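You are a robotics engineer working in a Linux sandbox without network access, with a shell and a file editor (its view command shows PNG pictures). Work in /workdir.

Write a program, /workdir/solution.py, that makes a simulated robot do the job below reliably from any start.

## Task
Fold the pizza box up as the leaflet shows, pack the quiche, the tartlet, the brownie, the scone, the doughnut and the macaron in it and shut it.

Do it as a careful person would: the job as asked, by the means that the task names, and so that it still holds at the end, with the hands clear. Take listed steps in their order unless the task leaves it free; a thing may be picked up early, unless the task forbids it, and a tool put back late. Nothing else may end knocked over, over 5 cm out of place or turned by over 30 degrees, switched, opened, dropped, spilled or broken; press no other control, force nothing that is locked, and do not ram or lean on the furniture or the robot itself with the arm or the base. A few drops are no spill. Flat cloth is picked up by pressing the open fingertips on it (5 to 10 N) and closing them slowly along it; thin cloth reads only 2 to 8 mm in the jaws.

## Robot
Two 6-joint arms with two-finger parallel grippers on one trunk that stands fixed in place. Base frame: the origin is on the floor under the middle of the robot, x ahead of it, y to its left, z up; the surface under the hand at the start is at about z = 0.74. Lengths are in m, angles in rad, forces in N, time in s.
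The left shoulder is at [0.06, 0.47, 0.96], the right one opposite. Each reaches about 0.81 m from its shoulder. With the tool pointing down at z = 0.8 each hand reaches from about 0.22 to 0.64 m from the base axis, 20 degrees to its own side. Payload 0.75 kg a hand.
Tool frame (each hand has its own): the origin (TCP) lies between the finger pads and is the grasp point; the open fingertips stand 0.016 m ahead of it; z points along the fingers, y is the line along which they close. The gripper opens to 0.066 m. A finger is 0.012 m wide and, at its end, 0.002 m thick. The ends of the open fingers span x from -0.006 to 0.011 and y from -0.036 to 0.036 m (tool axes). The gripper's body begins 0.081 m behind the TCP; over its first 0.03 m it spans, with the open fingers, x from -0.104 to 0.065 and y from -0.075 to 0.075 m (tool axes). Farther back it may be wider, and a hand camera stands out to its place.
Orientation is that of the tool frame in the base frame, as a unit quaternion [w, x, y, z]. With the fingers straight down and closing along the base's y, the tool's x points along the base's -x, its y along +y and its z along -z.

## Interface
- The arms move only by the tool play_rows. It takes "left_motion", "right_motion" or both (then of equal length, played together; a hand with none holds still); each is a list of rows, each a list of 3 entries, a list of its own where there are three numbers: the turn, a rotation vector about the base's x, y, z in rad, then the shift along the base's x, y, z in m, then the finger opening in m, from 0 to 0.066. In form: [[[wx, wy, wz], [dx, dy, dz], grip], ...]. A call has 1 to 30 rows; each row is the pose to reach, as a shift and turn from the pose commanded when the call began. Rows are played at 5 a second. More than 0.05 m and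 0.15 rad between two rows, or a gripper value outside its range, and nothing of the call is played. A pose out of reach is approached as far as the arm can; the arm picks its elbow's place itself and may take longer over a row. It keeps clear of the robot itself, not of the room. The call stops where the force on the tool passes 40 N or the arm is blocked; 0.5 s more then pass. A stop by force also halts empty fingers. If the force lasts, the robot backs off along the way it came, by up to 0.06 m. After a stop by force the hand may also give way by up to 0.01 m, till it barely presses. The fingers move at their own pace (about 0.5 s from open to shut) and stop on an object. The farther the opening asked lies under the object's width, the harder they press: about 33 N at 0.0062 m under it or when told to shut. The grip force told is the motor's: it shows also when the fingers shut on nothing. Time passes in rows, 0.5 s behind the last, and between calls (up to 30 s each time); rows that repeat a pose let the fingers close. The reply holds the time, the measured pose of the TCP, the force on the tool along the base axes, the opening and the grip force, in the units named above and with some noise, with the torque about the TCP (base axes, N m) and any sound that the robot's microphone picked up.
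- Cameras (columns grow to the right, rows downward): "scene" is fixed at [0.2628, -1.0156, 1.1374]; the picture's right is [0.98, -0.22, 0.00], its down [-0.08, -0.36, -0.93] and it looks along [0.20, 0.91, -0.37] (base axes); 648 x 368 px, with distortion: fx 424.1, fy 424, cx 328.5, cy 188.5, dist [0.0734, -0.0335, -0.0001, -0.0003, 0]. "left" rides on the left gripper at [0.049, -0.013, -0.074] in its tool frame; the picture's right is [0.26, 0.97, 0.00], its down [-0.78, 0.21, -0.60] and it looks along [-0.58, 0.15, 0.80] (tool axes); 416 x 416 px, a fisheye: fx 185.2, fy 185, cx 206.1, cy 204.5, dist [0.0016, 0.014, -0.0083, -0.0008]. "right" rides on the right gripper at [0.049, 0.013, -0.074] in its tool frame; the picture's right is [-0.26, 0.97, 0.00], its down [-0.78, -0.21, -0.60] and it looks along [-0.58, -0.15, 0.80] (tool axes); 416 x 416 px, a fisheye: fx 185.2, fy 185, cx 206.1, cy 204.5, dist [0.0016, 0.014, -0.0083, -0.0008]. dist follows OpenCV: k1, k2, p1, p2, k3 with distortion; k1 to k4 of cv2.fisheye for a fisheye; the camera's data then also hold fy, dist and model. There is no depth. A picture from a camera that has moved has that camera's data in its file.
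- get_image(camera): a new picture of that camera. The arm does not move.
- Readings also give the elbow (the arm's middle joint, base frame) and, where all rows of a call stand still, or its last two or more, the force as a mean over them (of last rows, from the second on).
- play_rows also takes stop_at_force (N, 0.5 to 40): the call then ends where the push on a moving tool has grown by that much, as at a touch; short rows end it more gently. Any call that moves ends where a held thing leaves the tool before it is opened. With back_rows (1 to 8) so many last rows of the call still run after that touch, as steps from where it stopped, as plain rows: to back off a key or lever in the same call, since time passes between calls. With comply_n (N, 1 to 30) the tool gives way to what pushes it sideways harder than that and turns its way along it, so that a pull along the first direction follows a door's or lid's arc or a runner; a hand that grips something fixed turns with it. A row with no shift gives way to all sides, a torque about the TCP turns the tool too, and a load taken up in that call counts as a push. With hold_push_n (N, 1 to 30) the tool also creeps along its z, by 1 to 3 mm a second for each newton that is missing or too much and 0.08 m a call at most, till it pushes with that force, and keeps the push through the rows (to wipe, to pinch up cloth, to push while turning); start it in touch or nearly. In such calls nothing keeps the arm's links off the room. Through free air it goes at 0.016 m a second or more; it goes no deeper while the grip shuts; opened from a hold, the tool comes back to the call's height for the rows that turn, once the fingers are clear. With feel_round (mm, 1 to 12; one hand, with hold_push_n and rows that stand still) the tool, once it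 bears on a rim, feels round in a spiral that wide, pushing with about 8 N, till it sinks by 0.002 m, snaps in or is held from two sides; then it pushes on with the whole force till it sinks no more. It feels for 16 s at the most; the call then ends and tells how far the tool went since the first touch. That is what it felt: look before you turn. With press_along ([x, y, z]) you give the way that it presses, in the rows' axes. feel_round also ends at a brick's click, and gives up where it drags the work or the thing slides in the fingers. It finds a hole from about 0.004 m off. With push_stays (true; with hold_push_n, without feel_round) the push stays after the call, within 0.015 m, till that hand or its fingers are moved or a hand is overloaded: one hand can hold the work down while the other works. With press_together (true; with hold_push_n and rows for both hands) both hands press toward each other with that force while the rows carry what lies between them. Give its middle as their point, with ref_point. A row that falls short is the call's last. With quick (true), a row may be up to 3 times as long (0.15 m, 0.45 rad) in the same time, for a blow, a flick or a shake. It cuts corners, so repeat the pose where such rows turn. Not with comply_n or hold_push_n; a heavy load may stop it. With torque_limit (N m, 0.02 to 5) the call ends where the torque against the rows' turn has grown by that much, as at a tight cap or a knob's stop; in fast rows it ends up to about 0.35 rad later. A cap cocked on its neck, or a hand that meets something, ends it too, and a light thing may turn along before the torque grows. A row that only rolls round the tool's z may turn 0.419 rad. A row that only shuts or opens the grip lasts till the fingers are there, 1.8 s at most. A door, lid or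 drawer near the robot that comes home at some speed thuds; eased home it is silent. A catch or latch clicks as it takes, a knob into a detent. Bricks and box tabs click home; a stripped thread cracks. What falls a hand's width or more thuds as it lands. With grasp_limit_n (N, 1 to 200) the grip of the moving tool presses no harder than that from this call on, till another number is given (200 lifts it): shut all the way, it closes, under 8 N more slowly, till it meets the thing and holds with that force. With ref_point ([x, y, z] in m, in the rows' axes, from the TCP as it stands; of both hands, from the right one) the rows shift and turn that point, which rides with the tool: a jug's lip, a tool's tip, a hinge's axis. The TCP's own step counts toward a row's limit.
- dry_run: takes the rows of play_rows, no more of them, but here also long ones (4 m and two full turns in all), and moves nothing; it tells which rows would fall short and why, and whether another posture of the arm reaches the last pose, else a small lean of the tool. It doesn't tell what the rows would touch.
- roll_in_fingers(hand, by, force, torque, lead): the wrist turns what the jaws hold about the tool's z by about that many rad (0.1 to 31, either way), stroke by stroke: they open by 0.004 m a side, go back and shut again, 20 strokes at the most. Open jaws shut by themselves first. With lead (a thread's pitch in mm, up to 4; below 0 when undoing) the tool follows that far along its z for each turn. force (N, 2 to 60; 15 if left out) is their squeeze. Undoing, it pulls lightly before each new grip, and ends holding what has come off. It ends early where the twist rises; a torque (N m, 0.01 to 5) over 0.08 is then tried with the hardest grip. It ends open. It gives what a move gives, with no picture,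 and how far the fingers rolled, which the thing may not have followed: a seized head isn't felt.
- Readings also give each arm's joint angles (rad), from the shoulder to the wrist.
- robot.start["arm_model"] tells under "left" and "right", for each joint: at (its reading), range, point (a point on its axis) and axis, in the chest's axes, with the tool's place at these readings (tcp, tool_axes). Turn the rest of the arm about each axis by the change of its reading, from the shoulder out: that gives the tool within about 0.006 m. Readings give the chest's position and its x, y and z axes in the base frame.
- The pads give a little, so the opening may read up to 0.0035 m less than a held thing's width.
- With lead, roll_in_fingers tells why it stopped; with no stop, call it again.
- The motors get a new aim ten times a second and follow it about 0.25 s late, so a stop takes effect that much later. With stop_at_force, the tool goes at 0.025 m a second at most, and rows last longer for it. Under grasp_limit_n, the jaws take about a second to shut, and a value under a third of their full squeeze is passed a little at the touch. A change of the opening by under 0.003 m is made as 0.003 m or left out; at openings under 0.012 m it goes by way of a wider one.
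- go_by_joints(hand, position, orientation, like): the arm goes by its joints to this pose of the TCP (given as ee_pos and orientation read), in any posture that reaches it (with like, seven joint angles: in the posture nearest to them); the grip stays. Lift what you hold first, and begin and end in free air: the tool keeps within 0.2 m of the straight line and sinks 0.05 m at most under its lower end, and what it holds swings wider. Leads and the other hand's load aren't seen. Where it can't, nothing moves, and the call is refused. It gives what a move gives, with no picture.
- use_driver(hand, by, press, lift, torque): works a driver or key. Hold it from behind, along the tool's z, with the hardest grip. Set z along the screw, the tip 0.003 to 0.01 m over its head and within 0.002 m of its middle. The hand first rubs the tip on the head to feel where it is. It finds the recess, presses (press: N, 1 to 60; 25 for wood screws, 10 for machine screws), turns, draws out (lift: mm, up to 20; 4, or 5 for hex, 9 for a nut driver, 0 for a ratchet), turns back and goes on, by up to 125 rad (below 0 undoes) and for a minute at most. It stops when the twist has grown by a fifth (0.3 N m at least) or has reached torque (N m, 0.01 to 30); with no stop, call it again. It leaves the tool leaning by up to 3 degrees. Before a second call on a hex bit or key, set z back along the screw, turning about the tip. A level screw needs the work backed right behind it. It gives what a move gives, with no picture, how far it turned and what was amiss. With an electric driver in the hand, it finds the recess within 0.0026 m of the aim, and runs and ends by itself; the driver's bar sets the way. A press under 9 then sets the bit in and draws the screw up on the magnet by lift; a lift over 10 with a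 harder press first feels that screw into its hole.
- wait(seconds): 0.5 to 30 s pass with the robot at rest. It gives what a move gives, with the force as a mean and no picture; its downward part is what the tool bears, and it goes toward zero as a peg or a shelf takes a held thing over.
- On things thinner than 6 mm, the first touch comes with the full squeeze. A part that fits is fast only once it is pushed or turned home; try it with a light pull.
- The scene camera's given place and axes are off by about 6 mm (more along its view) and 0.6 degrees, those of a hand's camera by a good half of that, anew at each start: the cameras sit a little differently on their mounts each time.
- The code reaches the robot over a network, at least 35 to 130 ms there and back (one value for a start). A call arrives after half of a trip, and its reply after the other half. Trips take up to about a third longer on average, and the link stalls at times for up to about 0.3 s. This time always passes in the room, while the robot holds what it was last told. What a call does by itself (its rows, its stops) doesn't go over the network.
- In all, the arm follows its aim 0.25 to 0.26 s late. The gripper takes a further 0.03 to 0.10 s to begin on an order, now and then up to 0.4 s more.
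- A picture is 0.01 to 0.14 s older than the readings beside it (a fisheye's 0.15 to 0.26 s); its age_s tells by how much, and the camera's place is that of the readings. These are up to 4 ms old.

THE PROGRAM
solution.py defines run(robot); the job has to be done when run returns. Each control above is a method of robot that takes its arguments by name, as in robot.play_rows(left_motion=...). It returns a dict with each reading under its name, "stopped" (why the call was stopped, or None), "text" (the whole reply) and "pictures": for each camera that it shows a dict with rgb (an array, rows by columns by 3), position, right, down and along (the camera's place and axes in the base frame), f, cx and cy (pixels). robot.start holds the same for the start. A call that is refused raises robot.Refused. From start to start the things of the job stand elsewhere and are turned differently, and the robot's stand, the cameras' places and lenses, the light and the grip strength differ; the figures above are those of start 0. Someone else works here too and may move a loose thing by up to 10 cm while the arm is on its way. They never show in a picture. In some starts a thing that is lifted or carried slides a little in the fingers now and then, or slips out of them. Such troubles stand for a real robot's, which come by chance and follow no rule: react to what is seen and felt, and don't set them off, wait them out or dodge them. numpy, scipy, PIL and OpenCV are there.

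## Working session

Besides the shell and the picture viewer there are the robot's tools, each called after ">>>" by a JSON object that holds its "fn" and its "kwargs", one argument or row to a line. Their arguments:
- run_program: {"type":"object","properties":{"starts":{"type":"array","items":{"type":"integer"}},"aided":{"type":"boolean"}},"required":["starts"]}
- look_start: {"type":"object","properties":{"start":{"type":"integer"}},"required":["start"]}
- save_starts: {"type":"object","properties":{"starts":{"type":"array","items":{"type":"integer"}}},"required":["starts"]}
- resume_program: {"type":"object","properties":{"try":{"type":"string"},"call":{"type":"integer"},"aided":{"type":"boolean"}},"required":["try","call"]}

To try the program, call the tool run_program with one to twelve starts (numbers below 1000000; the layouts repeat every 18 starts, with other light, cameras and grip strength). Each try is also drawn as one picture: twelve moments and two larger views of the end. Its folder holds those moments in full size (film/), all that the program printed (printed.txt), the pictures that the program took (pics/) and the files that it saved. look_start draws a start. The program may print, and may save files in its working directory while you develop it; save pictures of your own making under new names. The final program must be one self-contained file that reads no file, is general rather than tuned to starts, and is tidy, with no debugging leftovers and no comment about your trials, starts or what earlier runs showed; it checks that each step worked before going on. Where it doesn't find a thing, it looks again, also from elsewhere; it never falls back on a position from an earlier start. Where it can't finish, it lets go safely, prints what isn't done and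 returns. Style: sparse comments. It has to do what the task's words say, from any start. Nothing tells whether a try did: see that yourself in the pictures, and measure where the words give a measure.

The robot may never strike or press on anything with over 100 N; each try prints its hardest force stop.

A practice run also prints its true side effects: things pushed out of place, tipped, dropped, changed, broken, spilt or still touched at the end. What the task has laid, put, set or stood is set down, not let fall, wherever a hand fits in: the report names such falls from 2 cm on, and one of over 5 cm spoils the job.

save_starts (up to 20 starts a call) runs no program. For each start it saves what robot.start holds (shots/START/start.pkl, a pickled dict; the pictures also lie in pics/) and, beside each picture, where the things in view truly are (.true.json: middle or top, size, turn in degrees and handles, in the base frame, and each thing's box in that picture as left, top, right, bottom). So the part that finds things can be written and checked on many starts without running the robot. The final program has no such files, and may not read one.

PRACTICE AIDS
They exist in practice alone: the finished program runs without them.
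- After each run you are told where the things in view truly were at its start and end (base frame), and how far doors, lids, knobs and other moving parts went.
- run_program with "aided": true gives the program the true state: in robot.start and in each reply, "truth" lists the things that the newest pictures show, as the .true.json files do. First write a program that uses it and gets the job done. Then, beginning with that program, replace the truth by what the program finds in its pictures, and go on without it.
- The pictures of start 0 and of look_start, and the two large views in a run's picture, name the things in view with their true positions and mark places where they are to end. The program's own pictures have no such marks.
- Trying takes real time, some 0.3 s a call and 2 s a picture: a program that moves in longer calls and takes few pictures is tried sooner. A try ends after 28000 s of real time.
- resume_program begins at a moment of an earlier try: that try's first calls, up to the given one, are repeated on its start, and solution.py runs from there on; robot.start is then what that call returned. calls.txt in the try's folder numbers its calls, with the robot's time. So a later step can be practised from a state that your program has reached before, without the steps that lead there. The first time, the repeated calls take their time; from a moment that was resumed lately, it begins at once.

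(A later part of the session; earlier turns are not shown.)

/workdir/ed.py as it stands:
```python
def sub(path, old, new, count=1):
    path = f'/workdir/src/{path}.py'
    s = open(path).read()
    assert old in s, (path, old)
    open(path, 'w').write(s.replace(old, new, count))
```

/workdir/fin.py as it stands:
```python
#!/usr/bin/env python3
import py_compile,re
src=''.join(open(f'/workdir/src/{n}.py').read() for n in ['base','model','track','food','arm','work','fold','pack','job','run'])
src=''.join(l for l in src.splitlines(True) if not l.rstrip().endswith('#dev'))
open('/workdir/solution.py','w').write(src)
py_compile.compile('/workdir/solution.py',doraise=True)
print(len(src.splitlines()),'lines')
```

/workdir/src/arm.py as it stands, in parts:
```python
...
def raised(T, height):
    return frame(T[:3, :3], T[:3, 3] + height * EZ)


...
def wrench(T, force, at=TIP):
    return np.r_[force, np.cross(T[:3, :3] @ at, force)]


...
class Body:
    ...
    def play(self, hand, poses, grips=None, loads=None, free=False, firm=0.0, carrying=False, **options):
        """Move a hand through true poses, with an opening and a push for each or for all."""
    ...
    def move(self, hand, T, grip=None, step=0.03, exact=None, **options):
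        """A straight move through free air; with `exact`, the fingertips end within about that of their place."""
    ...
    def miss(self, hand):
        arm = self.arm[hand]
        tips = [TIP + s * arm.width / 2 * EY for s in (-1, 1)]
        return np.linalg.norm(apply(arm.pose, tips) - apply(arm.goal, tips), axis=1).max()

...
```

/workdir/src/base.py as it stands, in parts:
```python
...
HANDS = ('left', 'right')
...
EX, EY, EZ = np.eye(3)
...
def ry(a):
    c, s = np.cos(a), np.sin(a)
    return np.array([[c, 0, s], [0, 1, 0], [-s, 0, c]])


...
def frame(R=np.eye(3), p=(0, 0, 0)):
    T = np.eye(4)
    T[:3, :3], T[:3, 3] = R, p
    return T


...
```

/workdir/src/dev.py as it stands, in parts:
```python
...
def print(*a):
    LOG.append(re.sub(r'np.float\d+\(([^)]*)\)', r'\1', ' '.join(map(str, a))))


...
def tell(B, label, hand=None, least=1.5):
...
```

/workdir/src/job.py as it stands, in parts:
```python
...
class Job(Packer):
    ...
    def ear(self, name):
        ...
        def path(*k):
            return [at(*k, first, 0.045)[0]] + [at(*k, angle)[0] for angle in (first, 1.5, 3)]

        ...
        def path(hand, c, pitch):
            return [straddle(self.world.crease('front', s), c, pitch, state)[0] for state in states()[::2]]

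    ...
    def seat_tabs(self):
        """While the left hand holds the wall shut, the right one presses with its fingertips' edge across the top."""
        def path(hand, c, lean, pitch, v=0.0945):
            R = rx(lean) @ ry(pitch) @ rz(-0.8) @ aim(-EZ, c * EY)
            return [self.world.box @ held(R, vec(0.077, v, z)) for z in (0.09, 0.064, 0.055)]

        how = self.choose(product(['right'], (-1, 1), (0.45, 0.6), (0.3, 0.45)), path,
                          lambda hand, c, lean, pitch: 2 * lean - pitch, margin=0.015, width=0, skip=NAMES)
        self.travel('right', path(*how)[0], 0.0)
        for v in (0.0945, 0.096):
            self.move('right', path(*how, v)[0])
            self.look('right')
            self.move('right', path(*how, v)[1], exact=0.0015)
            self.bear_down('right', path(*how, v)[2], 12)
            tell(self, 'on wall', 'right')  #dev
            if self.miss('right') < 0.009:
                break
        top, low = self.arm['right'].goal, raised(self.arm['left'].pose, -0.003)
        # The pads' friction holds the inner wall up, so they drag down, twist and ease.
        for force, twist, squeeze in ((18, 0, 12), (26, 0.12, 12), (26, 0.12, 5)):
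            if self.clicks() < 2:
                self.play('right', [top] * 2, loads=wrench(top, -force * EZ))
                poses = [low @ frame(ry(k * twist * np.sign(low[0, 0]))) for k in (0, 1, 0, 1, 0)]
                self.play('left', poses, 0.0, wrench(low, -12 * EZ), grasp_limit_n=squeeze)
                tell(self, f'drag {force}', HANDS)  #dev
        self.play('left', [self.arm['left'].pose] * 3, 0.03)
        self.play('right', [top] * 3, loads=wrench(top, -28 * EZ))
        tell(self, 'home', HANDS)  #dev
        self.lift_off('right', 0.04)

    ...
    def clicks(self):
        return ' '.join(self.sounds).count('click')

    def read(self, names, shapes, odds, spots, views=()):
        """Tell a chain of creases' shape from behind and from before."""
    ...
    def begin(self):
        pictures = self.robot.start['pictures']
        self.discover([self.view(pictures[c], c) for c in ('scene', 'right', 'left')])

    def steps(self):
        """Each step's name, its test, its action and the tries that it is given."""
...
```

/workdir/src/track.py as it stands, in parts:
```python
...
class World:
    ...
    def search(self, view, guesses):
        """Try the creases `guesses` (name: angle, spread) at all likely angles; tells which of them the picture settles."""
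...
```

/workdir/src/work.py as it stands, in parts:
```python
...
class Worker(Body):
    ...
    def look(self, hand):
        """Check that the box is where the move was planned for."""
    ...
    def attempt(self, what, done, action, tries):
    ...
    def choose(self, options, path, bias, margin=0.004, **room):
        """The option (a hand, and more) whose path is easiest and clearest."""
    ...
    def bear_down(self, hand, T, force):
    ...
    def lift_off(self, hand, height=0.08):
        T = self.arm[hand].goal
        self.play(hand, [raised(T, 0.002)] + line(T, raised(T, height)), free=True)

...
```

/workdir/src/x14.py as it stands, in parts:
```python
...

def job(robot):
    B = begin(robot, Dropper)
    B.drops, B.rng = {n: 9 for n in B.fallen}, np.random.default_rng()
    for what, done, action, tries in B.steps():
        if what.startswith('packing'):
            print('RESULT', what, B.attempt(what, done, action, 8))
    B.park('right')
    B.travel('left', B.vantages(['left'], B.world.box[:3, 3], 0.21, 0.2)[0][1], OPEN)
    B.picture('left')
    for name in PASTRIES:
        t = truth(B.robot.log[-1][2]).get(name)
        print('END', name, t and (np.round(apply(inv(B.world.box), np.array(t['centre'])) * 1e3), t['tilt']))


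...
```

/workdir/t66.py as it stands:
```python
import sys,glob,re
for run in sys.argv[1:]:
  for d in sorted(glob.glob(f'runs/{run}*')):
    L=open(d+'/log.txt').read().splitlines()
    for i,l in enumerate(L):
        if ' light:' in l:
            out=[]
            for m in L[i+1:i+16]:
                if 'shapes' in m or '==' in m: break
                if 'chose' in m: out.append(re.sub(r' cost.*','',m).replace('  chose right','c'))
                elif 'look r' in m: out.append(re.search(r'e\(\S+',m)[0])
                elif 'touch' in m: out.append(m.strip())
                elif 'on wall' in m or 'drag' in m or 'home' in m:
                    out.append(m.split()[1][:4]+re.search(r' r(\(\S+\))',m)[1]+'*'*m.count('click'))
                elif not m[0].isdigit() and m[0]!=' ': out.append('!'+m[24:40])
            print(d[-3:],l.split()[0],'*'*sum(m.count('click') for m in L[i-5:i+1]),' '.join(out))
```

```bash
cd /workdir && python3 - <<'EOF'
import sys; sys.path.insert(0,'/workdir')
from ed import sub
s=open('src/job.py').read()
a=s.index("        for v in (0.0945, 0.096):"); b=s.index("        self.lift_off('right', 0.04)")
s=s[:a]+"""        low = raised(self.arm['left'].pose, -0.003)
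        for v in (0.095, 0.097, 0.099):
            self.move('right', path(*how, v)[0])
            self.look('right')
            self.move('right', path(*how, v)[1], exact=0.0015)
            with suppress(Trouble):
                self.bear_down('right', path(*how, v)[2], 12)
            tell(self, 'on wall', 'right')  #dev
            top = self.arm['right'].goal
            # The pads' friction holds the inner wall up, so they drag down, twist and ease.
            for force, twist, squeeze in ((18, 0, 12), (26, 0.12, 12), (26, 0.12, 5)):
                if self.clicks() < 2 and not slipped():
                    self.play('right', [top] * 2, loads=wrench(top, -force * EZ))
                    poses = [low @ frame(ry(k * twist * np.sign(low[0, 0]))) for k in (0, 1, 0, 1, 0)]
                    self.play('left', poses, 0.0, wrench(low, -12 * EZ), grasp_limit_n=squeeze)
                    tell(self, f'drag {force}', HANDS)  #dev
            if self.clicks() >= 2 or not slipped():
                break
        self.play('left', [self.arm['left'].pose] * 3, 0.03)
        if not slipped():
            self.play('right', [top] * 3, loads=wrench(top, -28 * EZ))
        tell(self, 'home', HANDS)  #dev
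"""+s[b:]
s=s.replace("""        how = self.choose(product(['right'], (-1, 1), (0.45, 0.6), (0.3, 0.45)), path,""","""        def slipped():
            return self.miss('right') > 0.011

        how = self.choose(product(['right'], (-1, 1), (0.45, 0.6), (0.3, 0.45)), path,""")
s=s.replace("def path(hand, c, lean, pitch, v=0.0945):","def path(hand, c, lean, pitch, v=0.095):")
open('src/job.py','w').write(s)
open('src/x15.py','w').write('''

def job(robot):
    B = begin(robot, Job)
    for step in B.steps():
        if step[0].startswith('locking'):
            print('RESULT', B.attempt(*step))
''')
EOF
grep -h "== locking" runs/140_start139/log.txt runs/140_start145/log.txt | cut -c1-30 | tr '\n' ' '; sed -n '/def move/,/def travel/p;/def miss/,/^$/p' src/arm.py; grep -n "def play" -A62 src/arm.py | cut -d- -f2- | head -90
```

```text
337 == locking the front wall: 385 == locking the front wall: 453 == locking the front wall: 267 == locking the front wall: 316 == locking the front wall: 381 == locking the front wall:     def move(self, hand, T, grip=None, step=0.03, exact=None, **options):
        """A straight move through free air; with `exact`, the fingertips end within about that of their place."""
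        arm = self.arm[hand]
        poses = line(arm.goal, T, step)
        if exact and len(poses) > 1:
            poses.insert(-1, blend(poses[-2], T, 0.75))
        self.play(hand, poses, grip, free=True, **options)
        for _ in range(2 if exact else 0):
            if self.miss(hand) > exact:
                self.play(hand, [T], free=True)

    def miss(self, hand):
    def miss(self, hand):
        arm = self.arm[hand]
        arm = self.arm[hand]
        tips = [TIP + s * arm.width / 2 * EY for s in (-1, 1)]
        tips = [TIP + s * arm.width / 2 * EY for s in (-1, 1)]
        return np.linalg.norm(apply(arm.pose, tips) - apply(arm.goal, tips), axis=1).max()
        return np.linalg.norm(apply(arm.pose, tips) - apply(arm.goal, tips), axis=1).max()


    def room(self, hand, poses, width=OPEN, skip=(), tips=0, frames=None):
        """The least gap to anything, leaving out the panels `skip` and the first `tips` spheres of each finger."""
        spheres = np.vstack([balls(hand, T, w)[2 * tips:] for T, w in zip(poses, np.broadcast_to(width, len(poses)))])
        other, frames = self.arm[OTHER[hand]], frames or self.world.frames()
        gaps = [slab_gap(spheres, frames[n], PANELS[n][3]) for n in NAMES if n not in skip]
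        gaps += [(spheres[:, 2] - spheres[:, 3]).min() - TABLE, deck_gap(spheres)]
        gaps += [gap(spheres, balls(other.hand, other.pose, other.width)) - 0.01]
        return min(gaps + [slab_gap(spheres, T, shape) for T, shape in self.fixtures])

    def cost(self, hand, poses, width=OPEN, margin=0.012, tips=3, **options):
        awkward = strain(hand, poses)
        if awkward > 3:
            return 10 + awkward
        return awkward + 3 * max(0, awkward - 0.9) + max(0, margin - self.room(hand, poses, width, tips=tips, **options)) * 100

    def travel(self, hand, T, grip=None, **options):
163:    def play(self, hand, poses, grips=None, loads=None, free=False, firm=0.0, carrying=False, **options):
        """Move a hand through true poses, with an opening and a push for each or for all."""
        arm, other, n = self.arm[hand], self.arm[OTHER[hand]], len(poses)
        grips = np.broadcast_to(arm.grip if grips is None else grips, n).clip(0, OPEN)
        arm.extra = np.clip(arm.extra + firm * (arm.wanted - arm.q), -0.08, 0.08) if firm else np.zeros(6)
        todo = list(zip(arm.plan(poses, np.broadcast_to(0.0 if loads is None else loads, (n, 6))), grips))
        while todo:
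            rows, kept, before = [], other.command, arm.q
            for row, grip in todo:
                rows += [((C, *row[1:]), grip) for C in line(rows[-1][0][0] if rows else arm.command, row[0], 0.048, 0.145)]
            part, todo = rows[:30], rows[30:]
            (_, arm.way, arm.wanted, arm.goal, arm.load), arm.grip = part[-1]
            stop = self.send(hand, [(row[0], grip) for row, grip in part], **options)
            gave = re.search(r'row (\d+).*left the tool', stop)
            if gave and not carrying:
                todo = rows[np.clip(int(gave[1]) - 1, 1, len(part)):]
                if other.load.any() or other.extra.any():
                    self.send(other.hand, [(C, other.grip) for C in line(other.command, kept, 0.048, 0.145)])
            elif stop:
                for arm in self.arm.values():
                    arm.resync()
                raise Trouble(stop)
        if free:
            arm.learn(before)

    def send(self, hand, rows, **options):
        """Play commanded poses and openings; tells why they were cut short. A stop relaxes both arms."""
        A = self.arm[hand].command
        motion = [[logr(C[:3, :3] @ A[:3, :3].T).tolist(), (C[:3, 3] - A[:3, 3]).tolist(), float(grip)] for C, grip in rows]
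        reply = self.robot.play_rows(**{hand + '_motion': motion}, **options)
        self.take(reply)
        self.arm[hand].command = rows[-1][0]
        if reply['stopped']:
            print('  stop', hand, reply['stopped'][8:60])  #dev
            for arm in self.arm.values():
                arm.relax()
        return reply['stopped'] or ''.join(str(v) for k, v in reply.items() if 'out of reach' in k)

    def move(self, hand, T, grip=None, step=0.03, exact=None, **options):
        """A straight move through free air; with `exact`, the fingertips end within about that of their place."""
        arm = self.arm[hand]
        poses = line(arm.goal, T, step)
        if exact and len(poses) > 1:
            poses.insert(-1, blend(poses[-2], T, 0.75))
        self.play(hand, poses, grip, free=True, **options)
        for _ in range(2 if exact else 0):
            if self.miss(hand) > exact:
                self.play(hand, [T], free=True)

    def miss(self, hand):
        arm = self.arm[hand]
        tips = [TIP + s * arm.width / 2 * EY for s in (-1, 1)]
        return np.linalg.norm(apply(arm.pose, tips) - apply(arm.goal, tips), axis=1).max()

    def room(self, hand, poses, width=OPEN, skip=(), tips=0, frames=None):
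        """The least gap to anything, leaving out the panels `skip` and the first `tips` spheres of each finger."""
        spheres = np.vstack([balls(hand, T, w)[2 * tips:] for T, w in zip(poses, np.broadcast_to(width, len(poses)))])
        other, frames = self.arm[OTHER[hand]], frames or self.world.frames()
        gaps = [slab_gap(spheres, frames[n], PANELS[n][3]) for n in NAMES if n not in skip]
        gaps += [(spheres[:, 2] - spheres[:, 3]).min() - TABLE, deck_gap(spheres)]
        gaps += [gap(spheres, balls(other.hand, other.pose, other.width)) - 0.01]
        return min(gaps + [slab_gap(spheres, T, shape) for T, shape in self.fixtures])
```

```bash
cd /workdir && ./mk.py x15 140_start143@342 140_start139@385 140_start145@316
```

```text
/workdir/runs/140_start143 342 ['clock']
/workdir/runs/140_start139 385 ['clock']
/workdir/runs/140_start145 316 ['clock']
```

>>> {"fn": "resume_program", "kwargs": {
  "try": "140_start143",
  "call": 342,
  "aided": true
}}

```text
start 143: the program ran to its end; ended at 643 s after 78 calls; force stops 0; side effects: none; picture: runs/141_start143/film.png
truly, at the start (base frame, m): pizza box middle [0.394, -0.216, 0.741], turned 166.0 degrees; quiche middle [0.491, 0.295, 0.759], turned -146.0 degrees; pizza box inside top [0.394, -0.217, 0.743], turned 166.0 degrees; tartlet middle [0.423, 0.249, 0.759], turned -146.0 degrees; brownie middle [0.537, 0.226, 0.76], turned -146.0 degrees; scone middle [0.469, 0.181, 0.763], turned -146.0 degrees; doughnut middle [0.582, 0.158, 0.761], turned -146.0 degrees; macaron middle [0.514, 0.113, 0.761], turned -146.0 degrees; pizza box right front ear middle [0.306, -0.063, 0.741], turned to -0.0 degrees (shut 90.0, open 0.0); pizza box front wall middle [0.424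, -0.092, 0.741], turned to -0.0 degrees (shut 90.0, open 0.0); pizza box wall top middle [0.431, -0.065, 0.741], turned to -0.0 degrees (shut 90.0, open 0.0); pizza box inner wall middle [0.437, -0.038, 0.741], turned to 0.0 degrees (shut 90.0, open 0.0); pizza box right side middle [0.276, -0.187, 0.741], turned to 0.0 degrees (shut 90.0, open 0.0); pastry board middle [0.503, 0.204, 0.745], turned -146.0 degrees; pizza box left front ear middle [0.542, -0.12, 0.741], turned to -0.0 degrees (shut 90.0, open 0.0); pizza box left side middle [0.513, -0.244, 0.741], turned to 0.0 degrees (shut 90.0, open 0.0)
truly, at the end (base frame, m): pizza box middle [0.38, -0.133, 0.742], turned 170.0 degrees; quiche middle [0.491, 0.295, 0.759], turned -146.0 degrees; pizza box inside top [0.38, -0.134, 0.743], turned 170.0 degrees; tartlet middle [0.423, 0.249, 0.759], turned -146.0 degrees; brownie middle [0.537, 0.227, 0.76], turned -146.0 degrees; scone middle [0.469, 0.181, 0.763], turned -146.0 degrees; doughnut middle [0.582, 0.158, 0.761], turned -146.0 degrees; macaron middle [0.514, 0.113, 0.761], turned -146.0 degrees; pizza box wall top middle [0.397, -0.036, 0.791], turned to 90.6 degrees (shut 90.0, open 0.0); pizza box front wall middle [0.398, -0.032, 0.767], turned to 89.4 degrees (shut 90.0, open 0.0); pizza box inner wall middle [0.397, -0.039, 0.767], turned to 88.6 degrees (shut 90.0, open 0.0); pizza box left side middle [0.475, -0.149, 0.767], turned to 89.3 degrees (shut 90.0, open 0.0); pizza box left front ear middle [0.464, -0.047, 0.767], turned to 89.6 degrees (shut 90.0, open 0.0); pizza box left back ear middle [0.431, -0.242, 0.767], turned to 88.5 degrees (shut 90.0, open 0.0); pizza box right side middle [0.285, -0.116, 0.767], turned to 89.3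 degrees (shut 90.0, open 0.0); pizza box right back ear middle [0.295, -0.217, 0.767], turned to 91.1 degrees (shut 90.0, open 0.0)
truly, parts that move: pizza box right front ear turns from 90 (shut) to 0 (open) degrees: -0 at the start, -12.2 to 172 on the way, 89.6 at the end; pizza box front wall turns from 90 (shut) to 0 (open) degrees: -0 at the start, -0 to 91.2 on the way, 89.4 at the end; pizza box wall top turns from 90 (shut) to 0 (open) degrees: -0 at the start, -0.2 to 98.6 on the way, 90.6 at the end; pizza box inner wall turns from 90 (shut) to 0 (open) degrees: 0 at the start, 0 to 110.5 on the way, 88.6 at the end; pizza box right side turns from 90 (shut) to 0 (open) degrees: 0 at the start, 0 to 140.5 on the way, 89.3 at the end; pizza box left front ear turns from 90 (shut) to 0 (open) degrees: -0 at the start, -12.6 to 172 on the way, 89.6 at the end; pizza box left side turns from 90 (shut) to 0 (open) degrees: 0 at the start, 0 to 140.6 on the way, 89.3 at the end; pizza box right back ear turns from 90 (shut) to 0 (open) degrees: 0 at the start, -12.2 to 172 on the way, 91.1 at the end
420 calls, cpu 13
  stop left in row 4 (left hand): the held thing left the tool; 
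  touch -19
  shapes (184, 92.0, 82.0, 100.0) (118, 70.0, -0.0, -0.0)
RESULT True
```

>>> {"fn": "resume_program", "kwargs": {
  "try": "140_start139",
  "call": 385,
  "aided": true
}}

```text
start 139: the program ran to its end; ended at 700 s after 72 calls; force stops 0; side effects: none; picture: runs/142_start139/film.png
truly, at the start (base frame, m): pizza box middle [0.407, -0.22, 0.741], turned -172.0 degrees; quiche middle [0.401, 0.252, 0.759], turned -91.0 degrees; pizza box inside top [0.407, -0.221, 0.743], turned -172.0 degrees; tartlet middle [0.399, 0.17, 0.759], turned -91.0 degrees; brownie middle [0.483, 0.25, 0.76], turned -91.0 degrees; scone middle [0.481, 0.168, 0.763], turned -91.0 degrees; doughnut middle [0.565, 0.248, 0.761], turned -91.0 degrees; macaron middle [0.563, 0.166, 0.761], turned -91.0 degrees; pastry board middle [0.482, 0.209, 0.745], turned -91.0 degrees; pizza box right front ear middle [0.269, -0.11, 0.741], turned to -0.0 degrees (shut 90.0, open 0.0); pizza box inner wall middle [0.382, -0.038, 0.741], turned to 0.0 degrees (shut 90.0, open 0.0); pizza box wall top middle [0.386, -0.066, 0.741], turned to -0.0 degrees (shut 90.0, open 0.0); pizza box front wall middle [0.39, -0.094, 0.741], turned to -0.0 degrees (shut 90.0, open 0.0); pizza box right side middle [0.287, -0.237, 0.741], turned to 0.0 degrees (shut 90.0, open 0.0); pizza box left front ear middle [0.51, -0.077, 0.741], turned to -0.0 degrees (shut 90.0, open 0.0); pizza box left side middle [0.528, -0.203, 0.741], turned to 0.0 degrees (shut 90.0, open 0.0)
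truly, at the end (base frame, m): pizza box middle [0.382, -0.136, 0.741], turned 171.0 degrees; quiche middle [0.401, 0.252, 0.759], turned -91.0 degrees; pizza box inside top [0.382, -0.138, 0.743], turned 171.0 degrees; tartlet middle [0.399, 0.17, 0.759], turned -91.0 degrees; brownie middle [0.483, 0.25, 0.76], turned -91.0 degrees; scone middle [0.481, 0.168, 0.763], turned -91.0 degrees; doughnut middle [0.565, 0.248, 0.761], turned -91.0 degrees; macaron middle [0.563, 0.166, 0.761], turned -91.0 degrees; pizza box wall top middle [0.397, -0.039, 0.792], turned to 88.9 degrees (shut 90.0, open 0.0); pizza box front wall middle [0.398, -0.036, 0.767], turned to 89.4 degrees (shut 90.0, open 0.0); pizza box inner wall middle [0.397, -0.043, 0.767], turned to 90.3 degrees (shut 90.0, open 0.0); pizza box left side middle [0.478, -0.151, 0.767], turned to 89.2 degrees (shut 90.0, open 0.0); pizza box left front ear middle [0.464, -0.049, 0.767], turned to 89.6 degrees (shut 90.0, open 0.0); pizza box left back ear middle [0.435, -0.245, 0.767], turned to 88.3 degrees (shut 90.0, open 0.0); pizza box right side middle [0.287, -0.122, 0.767], turned to 89.2 degrees (shut 90.0, open 0.0); pizza box right back ear middle [0.299, -0.223, 0.767], turned to 90.4 degrees (shut 90.0, open 0.0)
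truly, parts that move: pizza box right front ear turns from 90 (shut) to 0 (open) degrees: -0 at the start, -19.4 to 172 on the way, 89.6 at the end; pizza box inner wall turns from 90 (shut) to 0 (open) degrees: 0 at the start, 0 to 110 on the way, 90.3 at the end; pizza box wall top turns from 90 (shut) to 0 (open) degrees: -0 at the start, -0.3 to 97.2 on the way, 88.9 at the end; pizza box front wall turns from 90 (shut) to 0 (open) degrees: -0 at the start, -0.1 to 91.2 on the way, 89.4 at the end; pizza box right side turns from 90 (shut) to 0 (open) degrees: 0 at the start, 0 to 139.6 on the way, 89.2 at the end; pizza box left front ear turns from 90 (shut) to 0 (open) degrees: -0 at the start, -5.1 to 172 on the way, 89.6 at the end; pizza box left side turns from 90 (shut) to 0 (open) degrees: 0 at the start, 0 to 137 on the way, 89.2 at the end; pizza box right back ear turns from 90 (shut) to 0 (open) degrees: 0 at the start, -10.4 to 172 on the way, 90.4 at the end
457 calls, cpu 13
  shapes (145, 50.0, 50.0, 3.0) (144, 50.0, 43.0, 11.0)
  shapes (168, 89.0, 81.0, 100.0) (100, 70.0, 62.0, 40.0)
RESULT True
```

>>> {"fn": "resume_program", "kwargs": {
  "try": "140_start145",
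  "call": 316,
  "aided": true
}}

```text
start 145: the program ran to its end; ended at 587 s after 81 calls; force stops 0; side effects: none; picture: runs/143_start145/film.png
truly, at the start (base frame, m): pizza box middle [0.509, -0.207, 0.741], turned -167.0 degrees; quiche middle [0.398, 0.144, 0.759], turned -12.0 degrees; pizza box inside top [0.51, -0.208, 0.743], turned -167.0 degrees; tartlet middle [0.478, 0.127, 0.759], turned -12.0 degrees; brownie middle [0.415, 0.224, 0.76], turned -12.0 degrees; scone middle [0.495, 0.207, 0.763], turned -12.0 degrees; doughnut middle [0.433, 0.304, 0.761], turned -12.0 degrees; macaron middle [0.513, 0.287, 0.761], turned -12.0 degrees; pizza box right front ear middle [0.362, -0.11, 0.741], turned to -0.0 degrees (shut 90.0, open 0.0); pastry board middle [0.455, 0.216, 0.745], turned -12.0 degrees; pizza box inner wall middle [0.468, -0.028, 0.741], turned to 0.0 degrees (shut 90.0, open 0.0); pizza box wall top middle [0.474, -0.055, 0.741], turned to -0.0 degrees (shut 90.0, open 0.0); pizza box front wall middle [0.48, -0.083, 0.741], turned to -0.0 degrees (shut 90.0, open 0.0); pizza box right side middle [0.391, -0.234, 0.741], turned to 0.0 degrees (shut 90.0, open 0.0); pizza box left front ear middle [0.599, -0.055, 0.741], turned to -0.0 degrees (shut 90.0, open 0.0); pizza box right back ear middle [0.42, -0.357, 0.741], turned to 0.0 degrees (shut 90.0, open 0.0)
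truly, at the end (base frame, m): pizza box middle [0.365, -0.135, 0.741], turned 171.0 degrees; quiche middle [0.398, 0.144, 0.759], turned -12.0 degrees; pizza box inside top [0.364, -0.136, 0.743], turned 171.0 degrees; tartlet middle [0.478, 0.127, 0.759], turned -12.0 degrees; brownie middle [0.415, 0.224, 0.76], turned -12.0 degrees; scone middle [0.495, 0.207, 0.763], turned -12.0 degrees; doughnut middle [0.433, 0.304, 0.761], turned -12.0 degrees; macaron middle [0.513, 0.287, 0.761], turned -12.0 degrees; pizza box wall top middle [0.379, -0.037, 0.792], turned to 90.2 degrees (shut 90.0, open 0.0); pizza box front wall middle [0.38, -0.034, 0.767], turned to 89.4 degrees (shut 90.0, open 0.0); pizza box inner wall middle [0.379, -0.041, 0.767], turned to 89.0 degrees (shut 90.0, open 0.0); pizza box left side middle [0.46, -0.149, 0.767], turned to 89.3 degrees (shut 90.0, open 0.0); pizza box left front ear middle [0.446, -0.048, 0.767], turned to 89.6 degrees (shut 90.0, open 0.0); pizza box left back ear middle [0.418, -0.243, 0.767], turned to 87.3 degrees (shut 90.0, open 0.0); pizza box right side middle [0.269, -0.12, 0.767], turned to 89.5 degrees (shut 90.0, open 0.0); pizza box right back ear middle [0.282, -0.222, 0.767], turned to 88.3 degrees (shut 90.0, open 0.0)
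truly, parts that move: pizza box right front ear turns from 90 (shut) to 0 (open) degrees: -0 at the start, -18.4 to 172 on the way, 89.6 at the end; pizza box inner wall turns from 90 (shut) to 0 (open) degrees: 0 at the start, 0 to 111.6 on the way, 89 at the end; pizza box wall top turns from 90 (shut) to 0 (open) degrees: -0 at the start, -0.3 to 98.4 on the way, 90.2 at the end; pizza box front wall turns from 90 (shut) to 0 (open) degrees: -0 at the start, -0 to 91.3 on the way, 89.4 at the end; pizza box right side turns from 90 (shut) to 0 (open) degrees: 0 at the start, 0 to 142.9 on the way, 89.5 at the end; pizza box left front ear turns from 90 (shut) to 0 (open) degrees: -0 at the start, -9 to 172 on the way, 89.6 at the end; pizza box right back ear turns from 90 (shut) to 0 (open) degrees: 0 at the start, -18.4 to 172 on the way, 88.3 at the end; pizza box back wall turns from 90 (shut) to 0 (open) degrees: -0 at the start, -1.1 to 0.5 on the way, -0.4 at the end
397 calls, cpu 11
  stop left in row 4 (left hand): the held thing left the tool; 
  touch -17
  shapes (178, 94.0, 82.0, 100.0) (94, 71.0, 63.0, 41.0)
RESULT True
```

```bash
cd /workdir && python3 t66.py 141 142 143; grep -h "RESULT\|^locking" runs/14[123]*/log.txt
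```

```text
143 389  c 1 0.6 0.3 e(4,-4,-0) touch -19 on(-5,-8,-19) e(4,-0,0) on(0,-1,1) drag(-1,-2,-1)** home(-1,-2,-2)
139 430  c 1 0.6 0.3 e(-1,-4,-0) on(1,0,1) drag(-1,-0,-2)** home(-2,-1,-2)
145 364  c 1 0.6 0.3 e(1,2,-0) touch -17 on(-3,-9,-17) e(4,3,-0) on(0,-0,0) drag(0,-2,-2)** home(-0,-2,-2)
RESULT True
RESULT True
RESULT True
```

```bash
cd /workdir && awk '/== locking the front wall/{f++} /== folding the flap/{exit} f==1||f==2' runs/140_start137/log.txt | cut -c1-150 | grep -v "chose" | head -60 | awk 'NR<48'; echo; awk '/== locking the front wall/{f++} /== folding the flap/{exit} f' runs/140_start138/log.txt | grep "==\|shapes\|tipped\|down\|look l" | cut -c1-150
```

```text
359 == locking the front wall:
364 look r 0.92/103 e(4,-1,-0):
368 put at [ 0.38  -0.165 -0.15 ]: box(379,-164,742,-8,t0) r(-0,0,1) w40 g0 F(-0,-0,-1)
369 look r 0.89/106 e(6,-2,-1):
374 look r 0.87/63 e(5,-1,-1):
380 look l 0.89/193 e(6,-1,-0): s-=89
383 tipped: s-=84 box(380,-165,754,-9,t5) l(-1,1,-2) w66 g0 F(-1,3,1) r(1,-1,-1) w2 g23 F(-0,-0,-2)
384 step (w66): l(2,3,-2) w66 g0 F(-3,3,1)
385 down: s-=90 front=6 top=3 inner=2 box(379,-165,742,-9,t0) l(1,3,-2) w66 g0 F(-2,3,1) r(-0,-0,-1) w2 g23 F(0,1,6)
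386 step (w66): l(-1,-1,1) w66 g0 F(2,-2,-2)
387 step (w66): front=8 top=5 inner=4 l(3,6,-3) w66 g0 F(0,4,-2)
388 step (w66): front=14 top=8 inner=8 l(3,5,-2) w66 g0 F(-0,3,-2)
389 step (w66): front=25 l(3,3,-1) w66 g0 F(1,2,-3)
390 step (w66): front=41 l(3,3,-0) w66 g0 F(-0,2,-3)
391 step (w66): front=57 l(1,1,1) w66 g0 F(2,1,-4)
392 step (w66): front=69 l(1,-1,1) w66 g0 F(-0,5,1)
393 step (w66): front=91 l(-5,-3,-2) w66 g0 F(-1,6,1)
394 step (w66): fe-=108 top=14 inner=11 l(-2,-0,-0) w66 g0 F(-4,8,4)
395 step (w66): fe-=111 top=26 l(-2,-2,2) w66 g0 F(-2,6,8)
396 step (w66): top=44 l(-2,-4,3) w65 g0 F(-2,3,8)
397 step (w66): fe-=99 top=58 l(-2,-3,3) w65 g0 F(-3,2,8)
398 step (w66): fe-=90 front=86 top=88 l(-2,-1,-2) w65 g0 F(-2,-0,7)
  shapes (165, 50.0, 51.0, 4.0) (165, 50.0, 44.0, 12.0)
408 look l 0.83/280 e(7,-3,-1) [front~50 lead -1] [top~51 lead -1] [inner~4 lead -1]: s-=80 fe+=95 front=51 top=53 inner=2
408 == locking the front wall:
413 look r 0.84/83 e(6,-2,-1):
417 put at [ 0.38 -0.14 -0.15]: box(375,-139,742,-9,t0) r(-0,2,1) w40 g0 F(-1,0,-1)
418 look r 0.86/99 e(7,-4,-0):
423 look r 0.87/54 e(6,-2,-0):
429 look l 0.91/233 e(5,-2,-0): s-=89
431 step (w43): l(1,-1,0) w43 g0 F(-2,3,1)
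432 step (w43): front=61 l(0,-1,-1) w43 g0 F(-1,3,1)
433 step (w42): front=70 top=56 l(1,-0,-1) w43 g0 F(-2,3,2)
434 step (w42): front=78 top=57 l(0,1,-0) w43 g0 F(-2,4,0)
435 step (w41): front=85 top=62 l(0,2,-0) w43 g0 F(-0,3,3)
436 step (w42): fe+=101 front=90 top=66 l(0,0,-1) w43 g0 F(-1,3,3)
437 step (w43): fe+=104 top=73 inner=4 l(2,1,-0) w43 g0 F(-2,5,4)
438 step (w42): top=80 l(2,2,0) w43 g0 F(-2,6,4)
439 step (w40): fe+=106 top=86 inner=6 box(376,-142,743,-9,t1) l(2,1,3) w40 g0 F(-2,6,6)
440 step (w38): top=90 inner=8 l(2,-2,5) w37 g0 F(-1,5,7)
441 step (w34): l(2,-4,10) w33 g0 F(-2,8,12)
442 step (w31): fe-=93 inner=13 l(2,-6,14) w32 g3 F(-3,10,18)
443 step (w27): fe+=104 fe-=95 top=87 inner=20 l(3,-7,17) w31 g11 F(-3,9,22)
locking the front wall: the card does not give way
451 look l 0.84/273 e(5,-1,-0) [front~54 lead 32]: s-=80 fe+=99 fe-=90 front=52 top=53 inner=6
  shapes (164, 52.0, 53.0, 5.0) (164, 52.0, 44.0, 15.0)
457 look l 0.91/226 e(6,-2,-0):

268 == locking the front wall:
289 look l 0.91/206 e(1,-3,-0): s-=88 box(385,-169,746,-9,t2)
291 tipped: s-=83 box(383,-169,758,-9,t7) l(-0,-0,-1) w66 g0 F(-0,-0,1) r(1,2,1) w2 g30 F(0,-0,-2)
293 down: s-=89 front=4 top=2 inner=2 box(382,-173,743,-9,t1) l(2,2,-0) w66 g0 F(-2,3,0) r(0,1,0) w2 g30 F(0,-0,1)
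  shapes (169, 51.0, 3.0, 0.0) (142, 48.0, 27.0, 1.0)
315 look l 0.77/264 e(0,-4,-1) [front~51 lead -1] [top~3 lead -1] [inner~0 lead -1]: s-=82 fe+=91 fe-=89 front=51 top=2 box(383,-183,741,-10,t0)
315 == locking the front wall:
328 look l 0.85/223 e(0,-4,-0): s-=88 box(386,-179,746,-11,t2)
331 tipped: s-=83 box(385,-179,757,-11,t7) l(-1,-1,-1) w66 g0 F(-1,3,0) r(1,1,1) w2 g33 F(0,0,-3)
333 down: s-=89 box(382,-182,742,-11,t0) l(1,0,-0) w66 g0 F(-1,4,0) r(0,-0,-0) w2 g33 F(-0,1,1)
  shapes (157, 54.0, 37.0, 6.0) (131, 34.0, 41.0, 23.0)
351 look l 0.81/243 e(0,-4,-1) [front~54 lead -1] [top~37 lead -1 !] [inner~6 lead -1]: s-=82 fe+=90 fe-=89 front=52 top=42 inner=2
351 == locking the front wall:
372 look l 0.85/233 e(4,-7,-1) [top~37 !] [inner~8 !]: s-=88 box(384,-132,746,-9,t2)
  shapes (175, 93.0, 81.0, 100.0) (94, 72.0, 36.0, 2.0)
417 look l 0.84/316 e(7,-4,-1) [s+~84 !] [top~81 !] [inner~100 !]:
```

```bash
cd /workdir && for s in 139 143; do grep -B9 -A3 "the ear is in the way" runs/140_start$s/log.txt | cut -c1-160; echo; done; grep -n "def ear_pose" -A22 src/fold.py
```

```text
205 put at [ 0.39 -0.21  0.  ]: r(1,1,0) w40 g0 F(-1,-1,-2)
206 look r 0.89/176 e(-9,-4,-1) [s+~74 !] [s-~93 !]:
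  chose right -1 0.0 0 cost 0.00 strain 0.00
  chose left [0.   0.07] 0.8 cost 1.23 strain 0.73
211 look l 0.84/111 e(-9,-4,0) [s+~74 !] [s-~90 !]:
213 pinned: l(2,1,-0) w0 g22 F(-0,-0,15)
216 look r 0.88/64 e(-2,1,1) [s-~90 !]:
218 ear 44: s-=113 be-=21 front=2 back=-8 box(390,-207,744,0,t1) r(-4,-11,-1) w44 g0 F(-6,-14,8)
219 ear 108: s-=125 fe-=-8 back=-12 box(409,-192,746,0,t2) r(1,-40,-4) w50 g0 F(-7,-30,8)
folding the back ear-: the ear is in the way
  doubts {'side-': (90, 81)} +0.01 5>5/45 
228 look r 0.70/270 e(-4,7,2) [s+~75 !] [s-~90 !] [be-~4 lead -1]: s-=83 fe-=-4 be-=7 back=-0 box(406,-203,742,-10,t0)
228 == folding the back ear-:

171 put at [ 0.39 -0.21  0.  ]: box(394,-204,742,0,t0) r(-1,2,1) w40 g0 F(0,1,-1)
172 look r 0.90/178 e(-10,-4,-0) [s-~89 !]:
  chose right -1 0.0 0 cost 0.00 strain 0.00
  chose left [0.   0.07] 0.8 cost 1.22 strain 0.72
177 look l 0.88/181 e(-7,-3,-1) [s-~89 !]:
181 pinned: l(-0,1,-0) w0 g24 F(0,0,16)
184 look r 0.83/64 e(-0,-1,-0) [s-~89 !]:
186 ear 44: s-=110 be-=22 back=-7 r(-5,-11,-0) w44 g0 F(-4,-12,7)
187 ear 108: s-=120 fe-=-8 be-=24 front=2 back=-13 box(415,-189,746,-1,t3) r(2,-38,-2) w49 g0 F(-9,-31,17)
folding the back ear-: the ear is in the way
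196 look r 0.35/253 0.89/289 e(-0,-3,1) [s-~89 !] [be-~1 lead 5 !]: s-=83 fe-=-1 be-=10 back=-0 box(442,-153,742,2,t0)
196 == folding the back ear-:
  chose right side- 0 -1 0.0 cost 0.00 strain 0.00

248:def ear_pose(world, name, c, pitch, roll, angle, up=0.0, returning=False):
249-    """The pose and opening with one fingertip behind the side wall and the other on its ear."""
250-    sx, sy = (1 if name[-1] == '+' else -1), (1 if name[0] == 'f' else -1)
251-    R = ry(sx * roll) @ rx(pitch) @ aim(-EZ, c * EY)
252-    side = 1.58 if returning else np.interp(angle, [1.3, 2.0], [world.angles['side' + name[-1]], 1.55])
253-    u = 0.046 * np.sin(angle) - 0.008 * np.clip(1.8 - angle, 0, 1)
254-    v = 0.046 * np.cos(angle) + 0.009 - np.interp(angle, [1.6, 2.8], [0, 0.004])
255-    w = np.clip(u + (0.002 if returning else np.interp(angle, [1.4, 2.0], [0.02, 0.002])), 0.002, OPEN)
256-    point = vec(sx * (0.0965 + 0.042 * np.cos(side) - u), sy * (0.098 + v), 0.042 * np.sin(side) + u * np.cos(side) + up)
257-    return world.box @ held(R, point, TIP - 0.016 * EZ - sx * np.sign(R[0, 1]) * w / 2 * EY), w
```

```bash
cd /workdir && cat > t67.py <<'EOF'
import sys,glob,re,numpy as np,collections
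R=collections.defaultdict(list)
for run in sys.argv[1:]:
  for d in sorted(glob.glob(f'runs/{run}*')):
    L=open(d+'/log.txt').read().splitlines(); cur=None
    for i,l in enumerate(L):
        m=re.search(r'== folding the (\w+ ear.)',l)
        if m: cur=m[1]
        if ' ear 44' in l:
            ms=[]
            for k in L[i:i+4]:
                m=re.search(r' ear \d+:.* r\((\S+)\)',k)
                if m: ms.append(np.linalg.norm([int(x) for x in m[1].split(',')]))
            bad=any('in the way' in k for k in L[i:i+4])
            a=re.search(r'[bf]e[+-]=(-?\d+)',l); s=re.search(r' s[+-]=(\d+)',l)
            R[cur].append((round(ms[0]),round(max(ms)),bad,d[-3:],re.findall(r' (?:s|[bf]e)[+-]=(-?\d+)',l)))
for k,v in R.items():
    print(k,len(v),'first miss',sorted(x[0] for x in v if not x[2])[-8:],'max',sorted(x[1] for x in v if not x[2])[-5:],'BAD',[x for x in v if x[2]])
print([x[4] for x in R['back ear-']])
EOF
python3 t67.py 140 127 124 121 113 110; grep -n "ear" src/model.py | head
```

```text
back ear- 58 first miss [4, 4, 4, 5, 6, 7, 8, 10] max [5, 6, 7, 8, 10] BAD [(12, 40, True, '139', ['113', '21']), (12, 38, True, '143', ['110', '22']), (2, 14, True, 't21', ['43']), (9, 32, True, 't22', ['95', '35']), (9, 30, True, 'rt4', ['108', '26'])]
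back ear+ 50 first miss [9, 9, 9, 10, 10, 10, 10, 10] max [10, 10, 10, 10, 10] BAD []
front ear+ 48 first miss [4, 5, 5, 5, 5, 5, 6, 8] max [10, 11, 11, 11, 11] BAD [(3, 14, True, 't24', ['92', '47'])]
front ear- 46 first miss [5, 6, 6, 6, 6, 6, 7, 7] max [6, 6, 6, 7, 7] BAD []
[['88', '45'], ['44'], ['88', '42'], ['86', '45'], ['89', '47'], ['113', '21'], ['35'], ['42'], ['87', '44'], ['91', '45'], ['110', '22'], ['93', '39'], ['91', '46'], ['94', '36'], ['87', '45'], ['47'], ['89', '47'], [], [], ['89', '48'], ['42'], ['87', '42'], ['87', '42'], ['89', '47'], ['94', '37'], ['88', '45'], ['87', '45'], ['91', '40'], ['43'], [], ['95', '35'], ['82', '55'], ['88', '44'], ['89', '49'], ['88', '43'], ['88', '44'], ['87', '44'], ['86', '47'], ['87', '46'], ['88', '49'], [], ['88', '48'], ['88', '44'], [], ['90', '44'], ['39'], ['87', '43'], [], [], ['87', '46'], ['90', '48'], ['90', '45'], ['89', '46'], ['89', '42'], ['87', '46'], [], ['108', '26'], ['90', '51']]
23:                ('front ear', 'side' + tag, (.12, .098), (0, 1),
25:                ('back ear', 'side' + tag, (.12, -.098), (0, -1),
37:EARS = ('back ear-', 'back ear+', 'front ear+', 'front ear-')
58:        near = [n for n in HINGES if n == name or PANELS[n][0] == name]
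60:            on = [n for n in near if all(abs(np.dot(np.subtract(p, PANELS[n][1]), PANELS[n][2])) < 1e-4 for p in (a, b))]
91:    """Distance along each ray to the nearest panel."""
```

```bash
cd /workdir && for s in 142 145; do awk '/== packing the quiche/{f++} /== packing the tartlet/{exit} f' runs/140_start$s/log.txt | grep -v "see [tbsdm]" | cut -c1-140; echo; done
```

```text
680 == packing the quiche: back=14
  chose left 0.15 0.75 cost 1.10 strain 0.73
  chose left -0.87 0.6 cost 0.37 strain 0.10
683 see quiche 0.98 (578,140,750) e(1,7) z759 tilt0
685 see quiche 0.98 (581,138,750) e(4,5) z759 tilt0
689 gripped: l(-0,0,-0) w49 g3 F(-0,0,-0)
691 look l 0.77/102 e(1,-1,0):
693 set: l(1,1,0) w49 g3 F(-2,3,2)
695 look l 0.93/114 e(6,3,0):
695 see quiche 0.98 (405,-124,743) e(7,3) z752 tilt0
695 == packing the quiche:
  chose left 0.15 0.75 cost 1.11 strain 0.74
  chose left -1.04 0.75 cost 0.69 strain 0.69
698 see quiche 0.99 (400,-121,743) e(2,6) z752 tilt0
700 see quiche 0.98 (404,-126,743) e(6,1) z752 tilt0
packing the quiche: it has moved
703 look l 0.93/204 e(4,4,0):
703 == packing the quiche:
  chose left 0.15 0.75 cost 1.09 strain 0.72
  chose left -1.05 0.75 cost 0.71 strain 0.71
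706 see quiche 0.98 (402,-124,743) e(4,3) z752 tilt0
708 see quiche 0.99 (405,-127,743) e(7,-0) z752 tilt0
711 gripped: l(-1,-1,0) w48 g4 F(-2,3,2)
713 look l 0.82/99 e(4,3,0):
715 set: l(1,-0,0) w48 g4 F(-2,2,1)
717 look l 0.93/113 e(4,2,0):
717 see quiche 0.97 (407,-109,743) e(6,2) z752 tilt0

645 == packing the quiche:
  chose left 0.15 0.75 cost 1.02 strain 0.65
  chose left -0.18 0.75 cost 0.18 strain 0.00
648 see quiche 0.99 (400,149,750) e(2,5) z759 tilt0
650 see quiche 1.00 (408,152,750) e(10,8) z759 tilt0
packing the quiche: it has moved
653 look l 0.93/208 e(3,3,-0):
653 == packing the quiche:
  chose left 0.15 0.75 cost 1.02 strain 0.64
  chose left -1.34 0.68 cost 0.23 strain 0.00
656 see quiche 0.97 (405,144,750) e(7,-0) z759 tilt0
658 see quiche 0.99 (398,143,750) e(0,-1) z759 tilt0
packing the quiche: it has moved
661 look l 0.89/217 e(2,3,-0):
661 == packing the quiche:
  chose left 0.15 0.75 cost 1.01 strain 0.64
  chose left -1.37 0.75 cost 0.18 strain 0.00
664 see quiche 0.99 (402,146,750) e(4,2) z759 tilt0
666 see quiche 1.00 (405,147,750) e(7,3) z759 tilt0
671 gripped: l(1,-0,-0) w49 g5 F(-0,1,3)
673 look l 0.75/106 e(3,-0,-0) [be-~82 !]: back=12
675 set: l(3,1,1) w49 g5 F(-3,3,1)
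677 look l 0.93/112 e(3,3,-0):
677 see quiche 0.96 (402,-115,743) e(6,-1) z752 tilt0
```

```bash
cd /workdir && python3 - <<'EOF'
import sys; sys.path.insert(0,'/workdir')
from ed import sub
sub('job',"np.split(np.linspace(first + 0.1, 3, 24), 3):","np.split(np.linspace(first + 0.1, 3, 24), [8, 11, 16]):")
sub('job',"if self.miss(hand) > 0.014:","if self.miss(hand) > 0.016:")
EOF
./fin.py && awk 'length>130{print NR": "length": "$0}' solution.py; python3 chk2.py | grep -v "unused arg"; grep -n "#dev\|truth\|open(\|pickle" solution.py; cp solution.py sol_144.py
```

```text
2388 lines
[]
```

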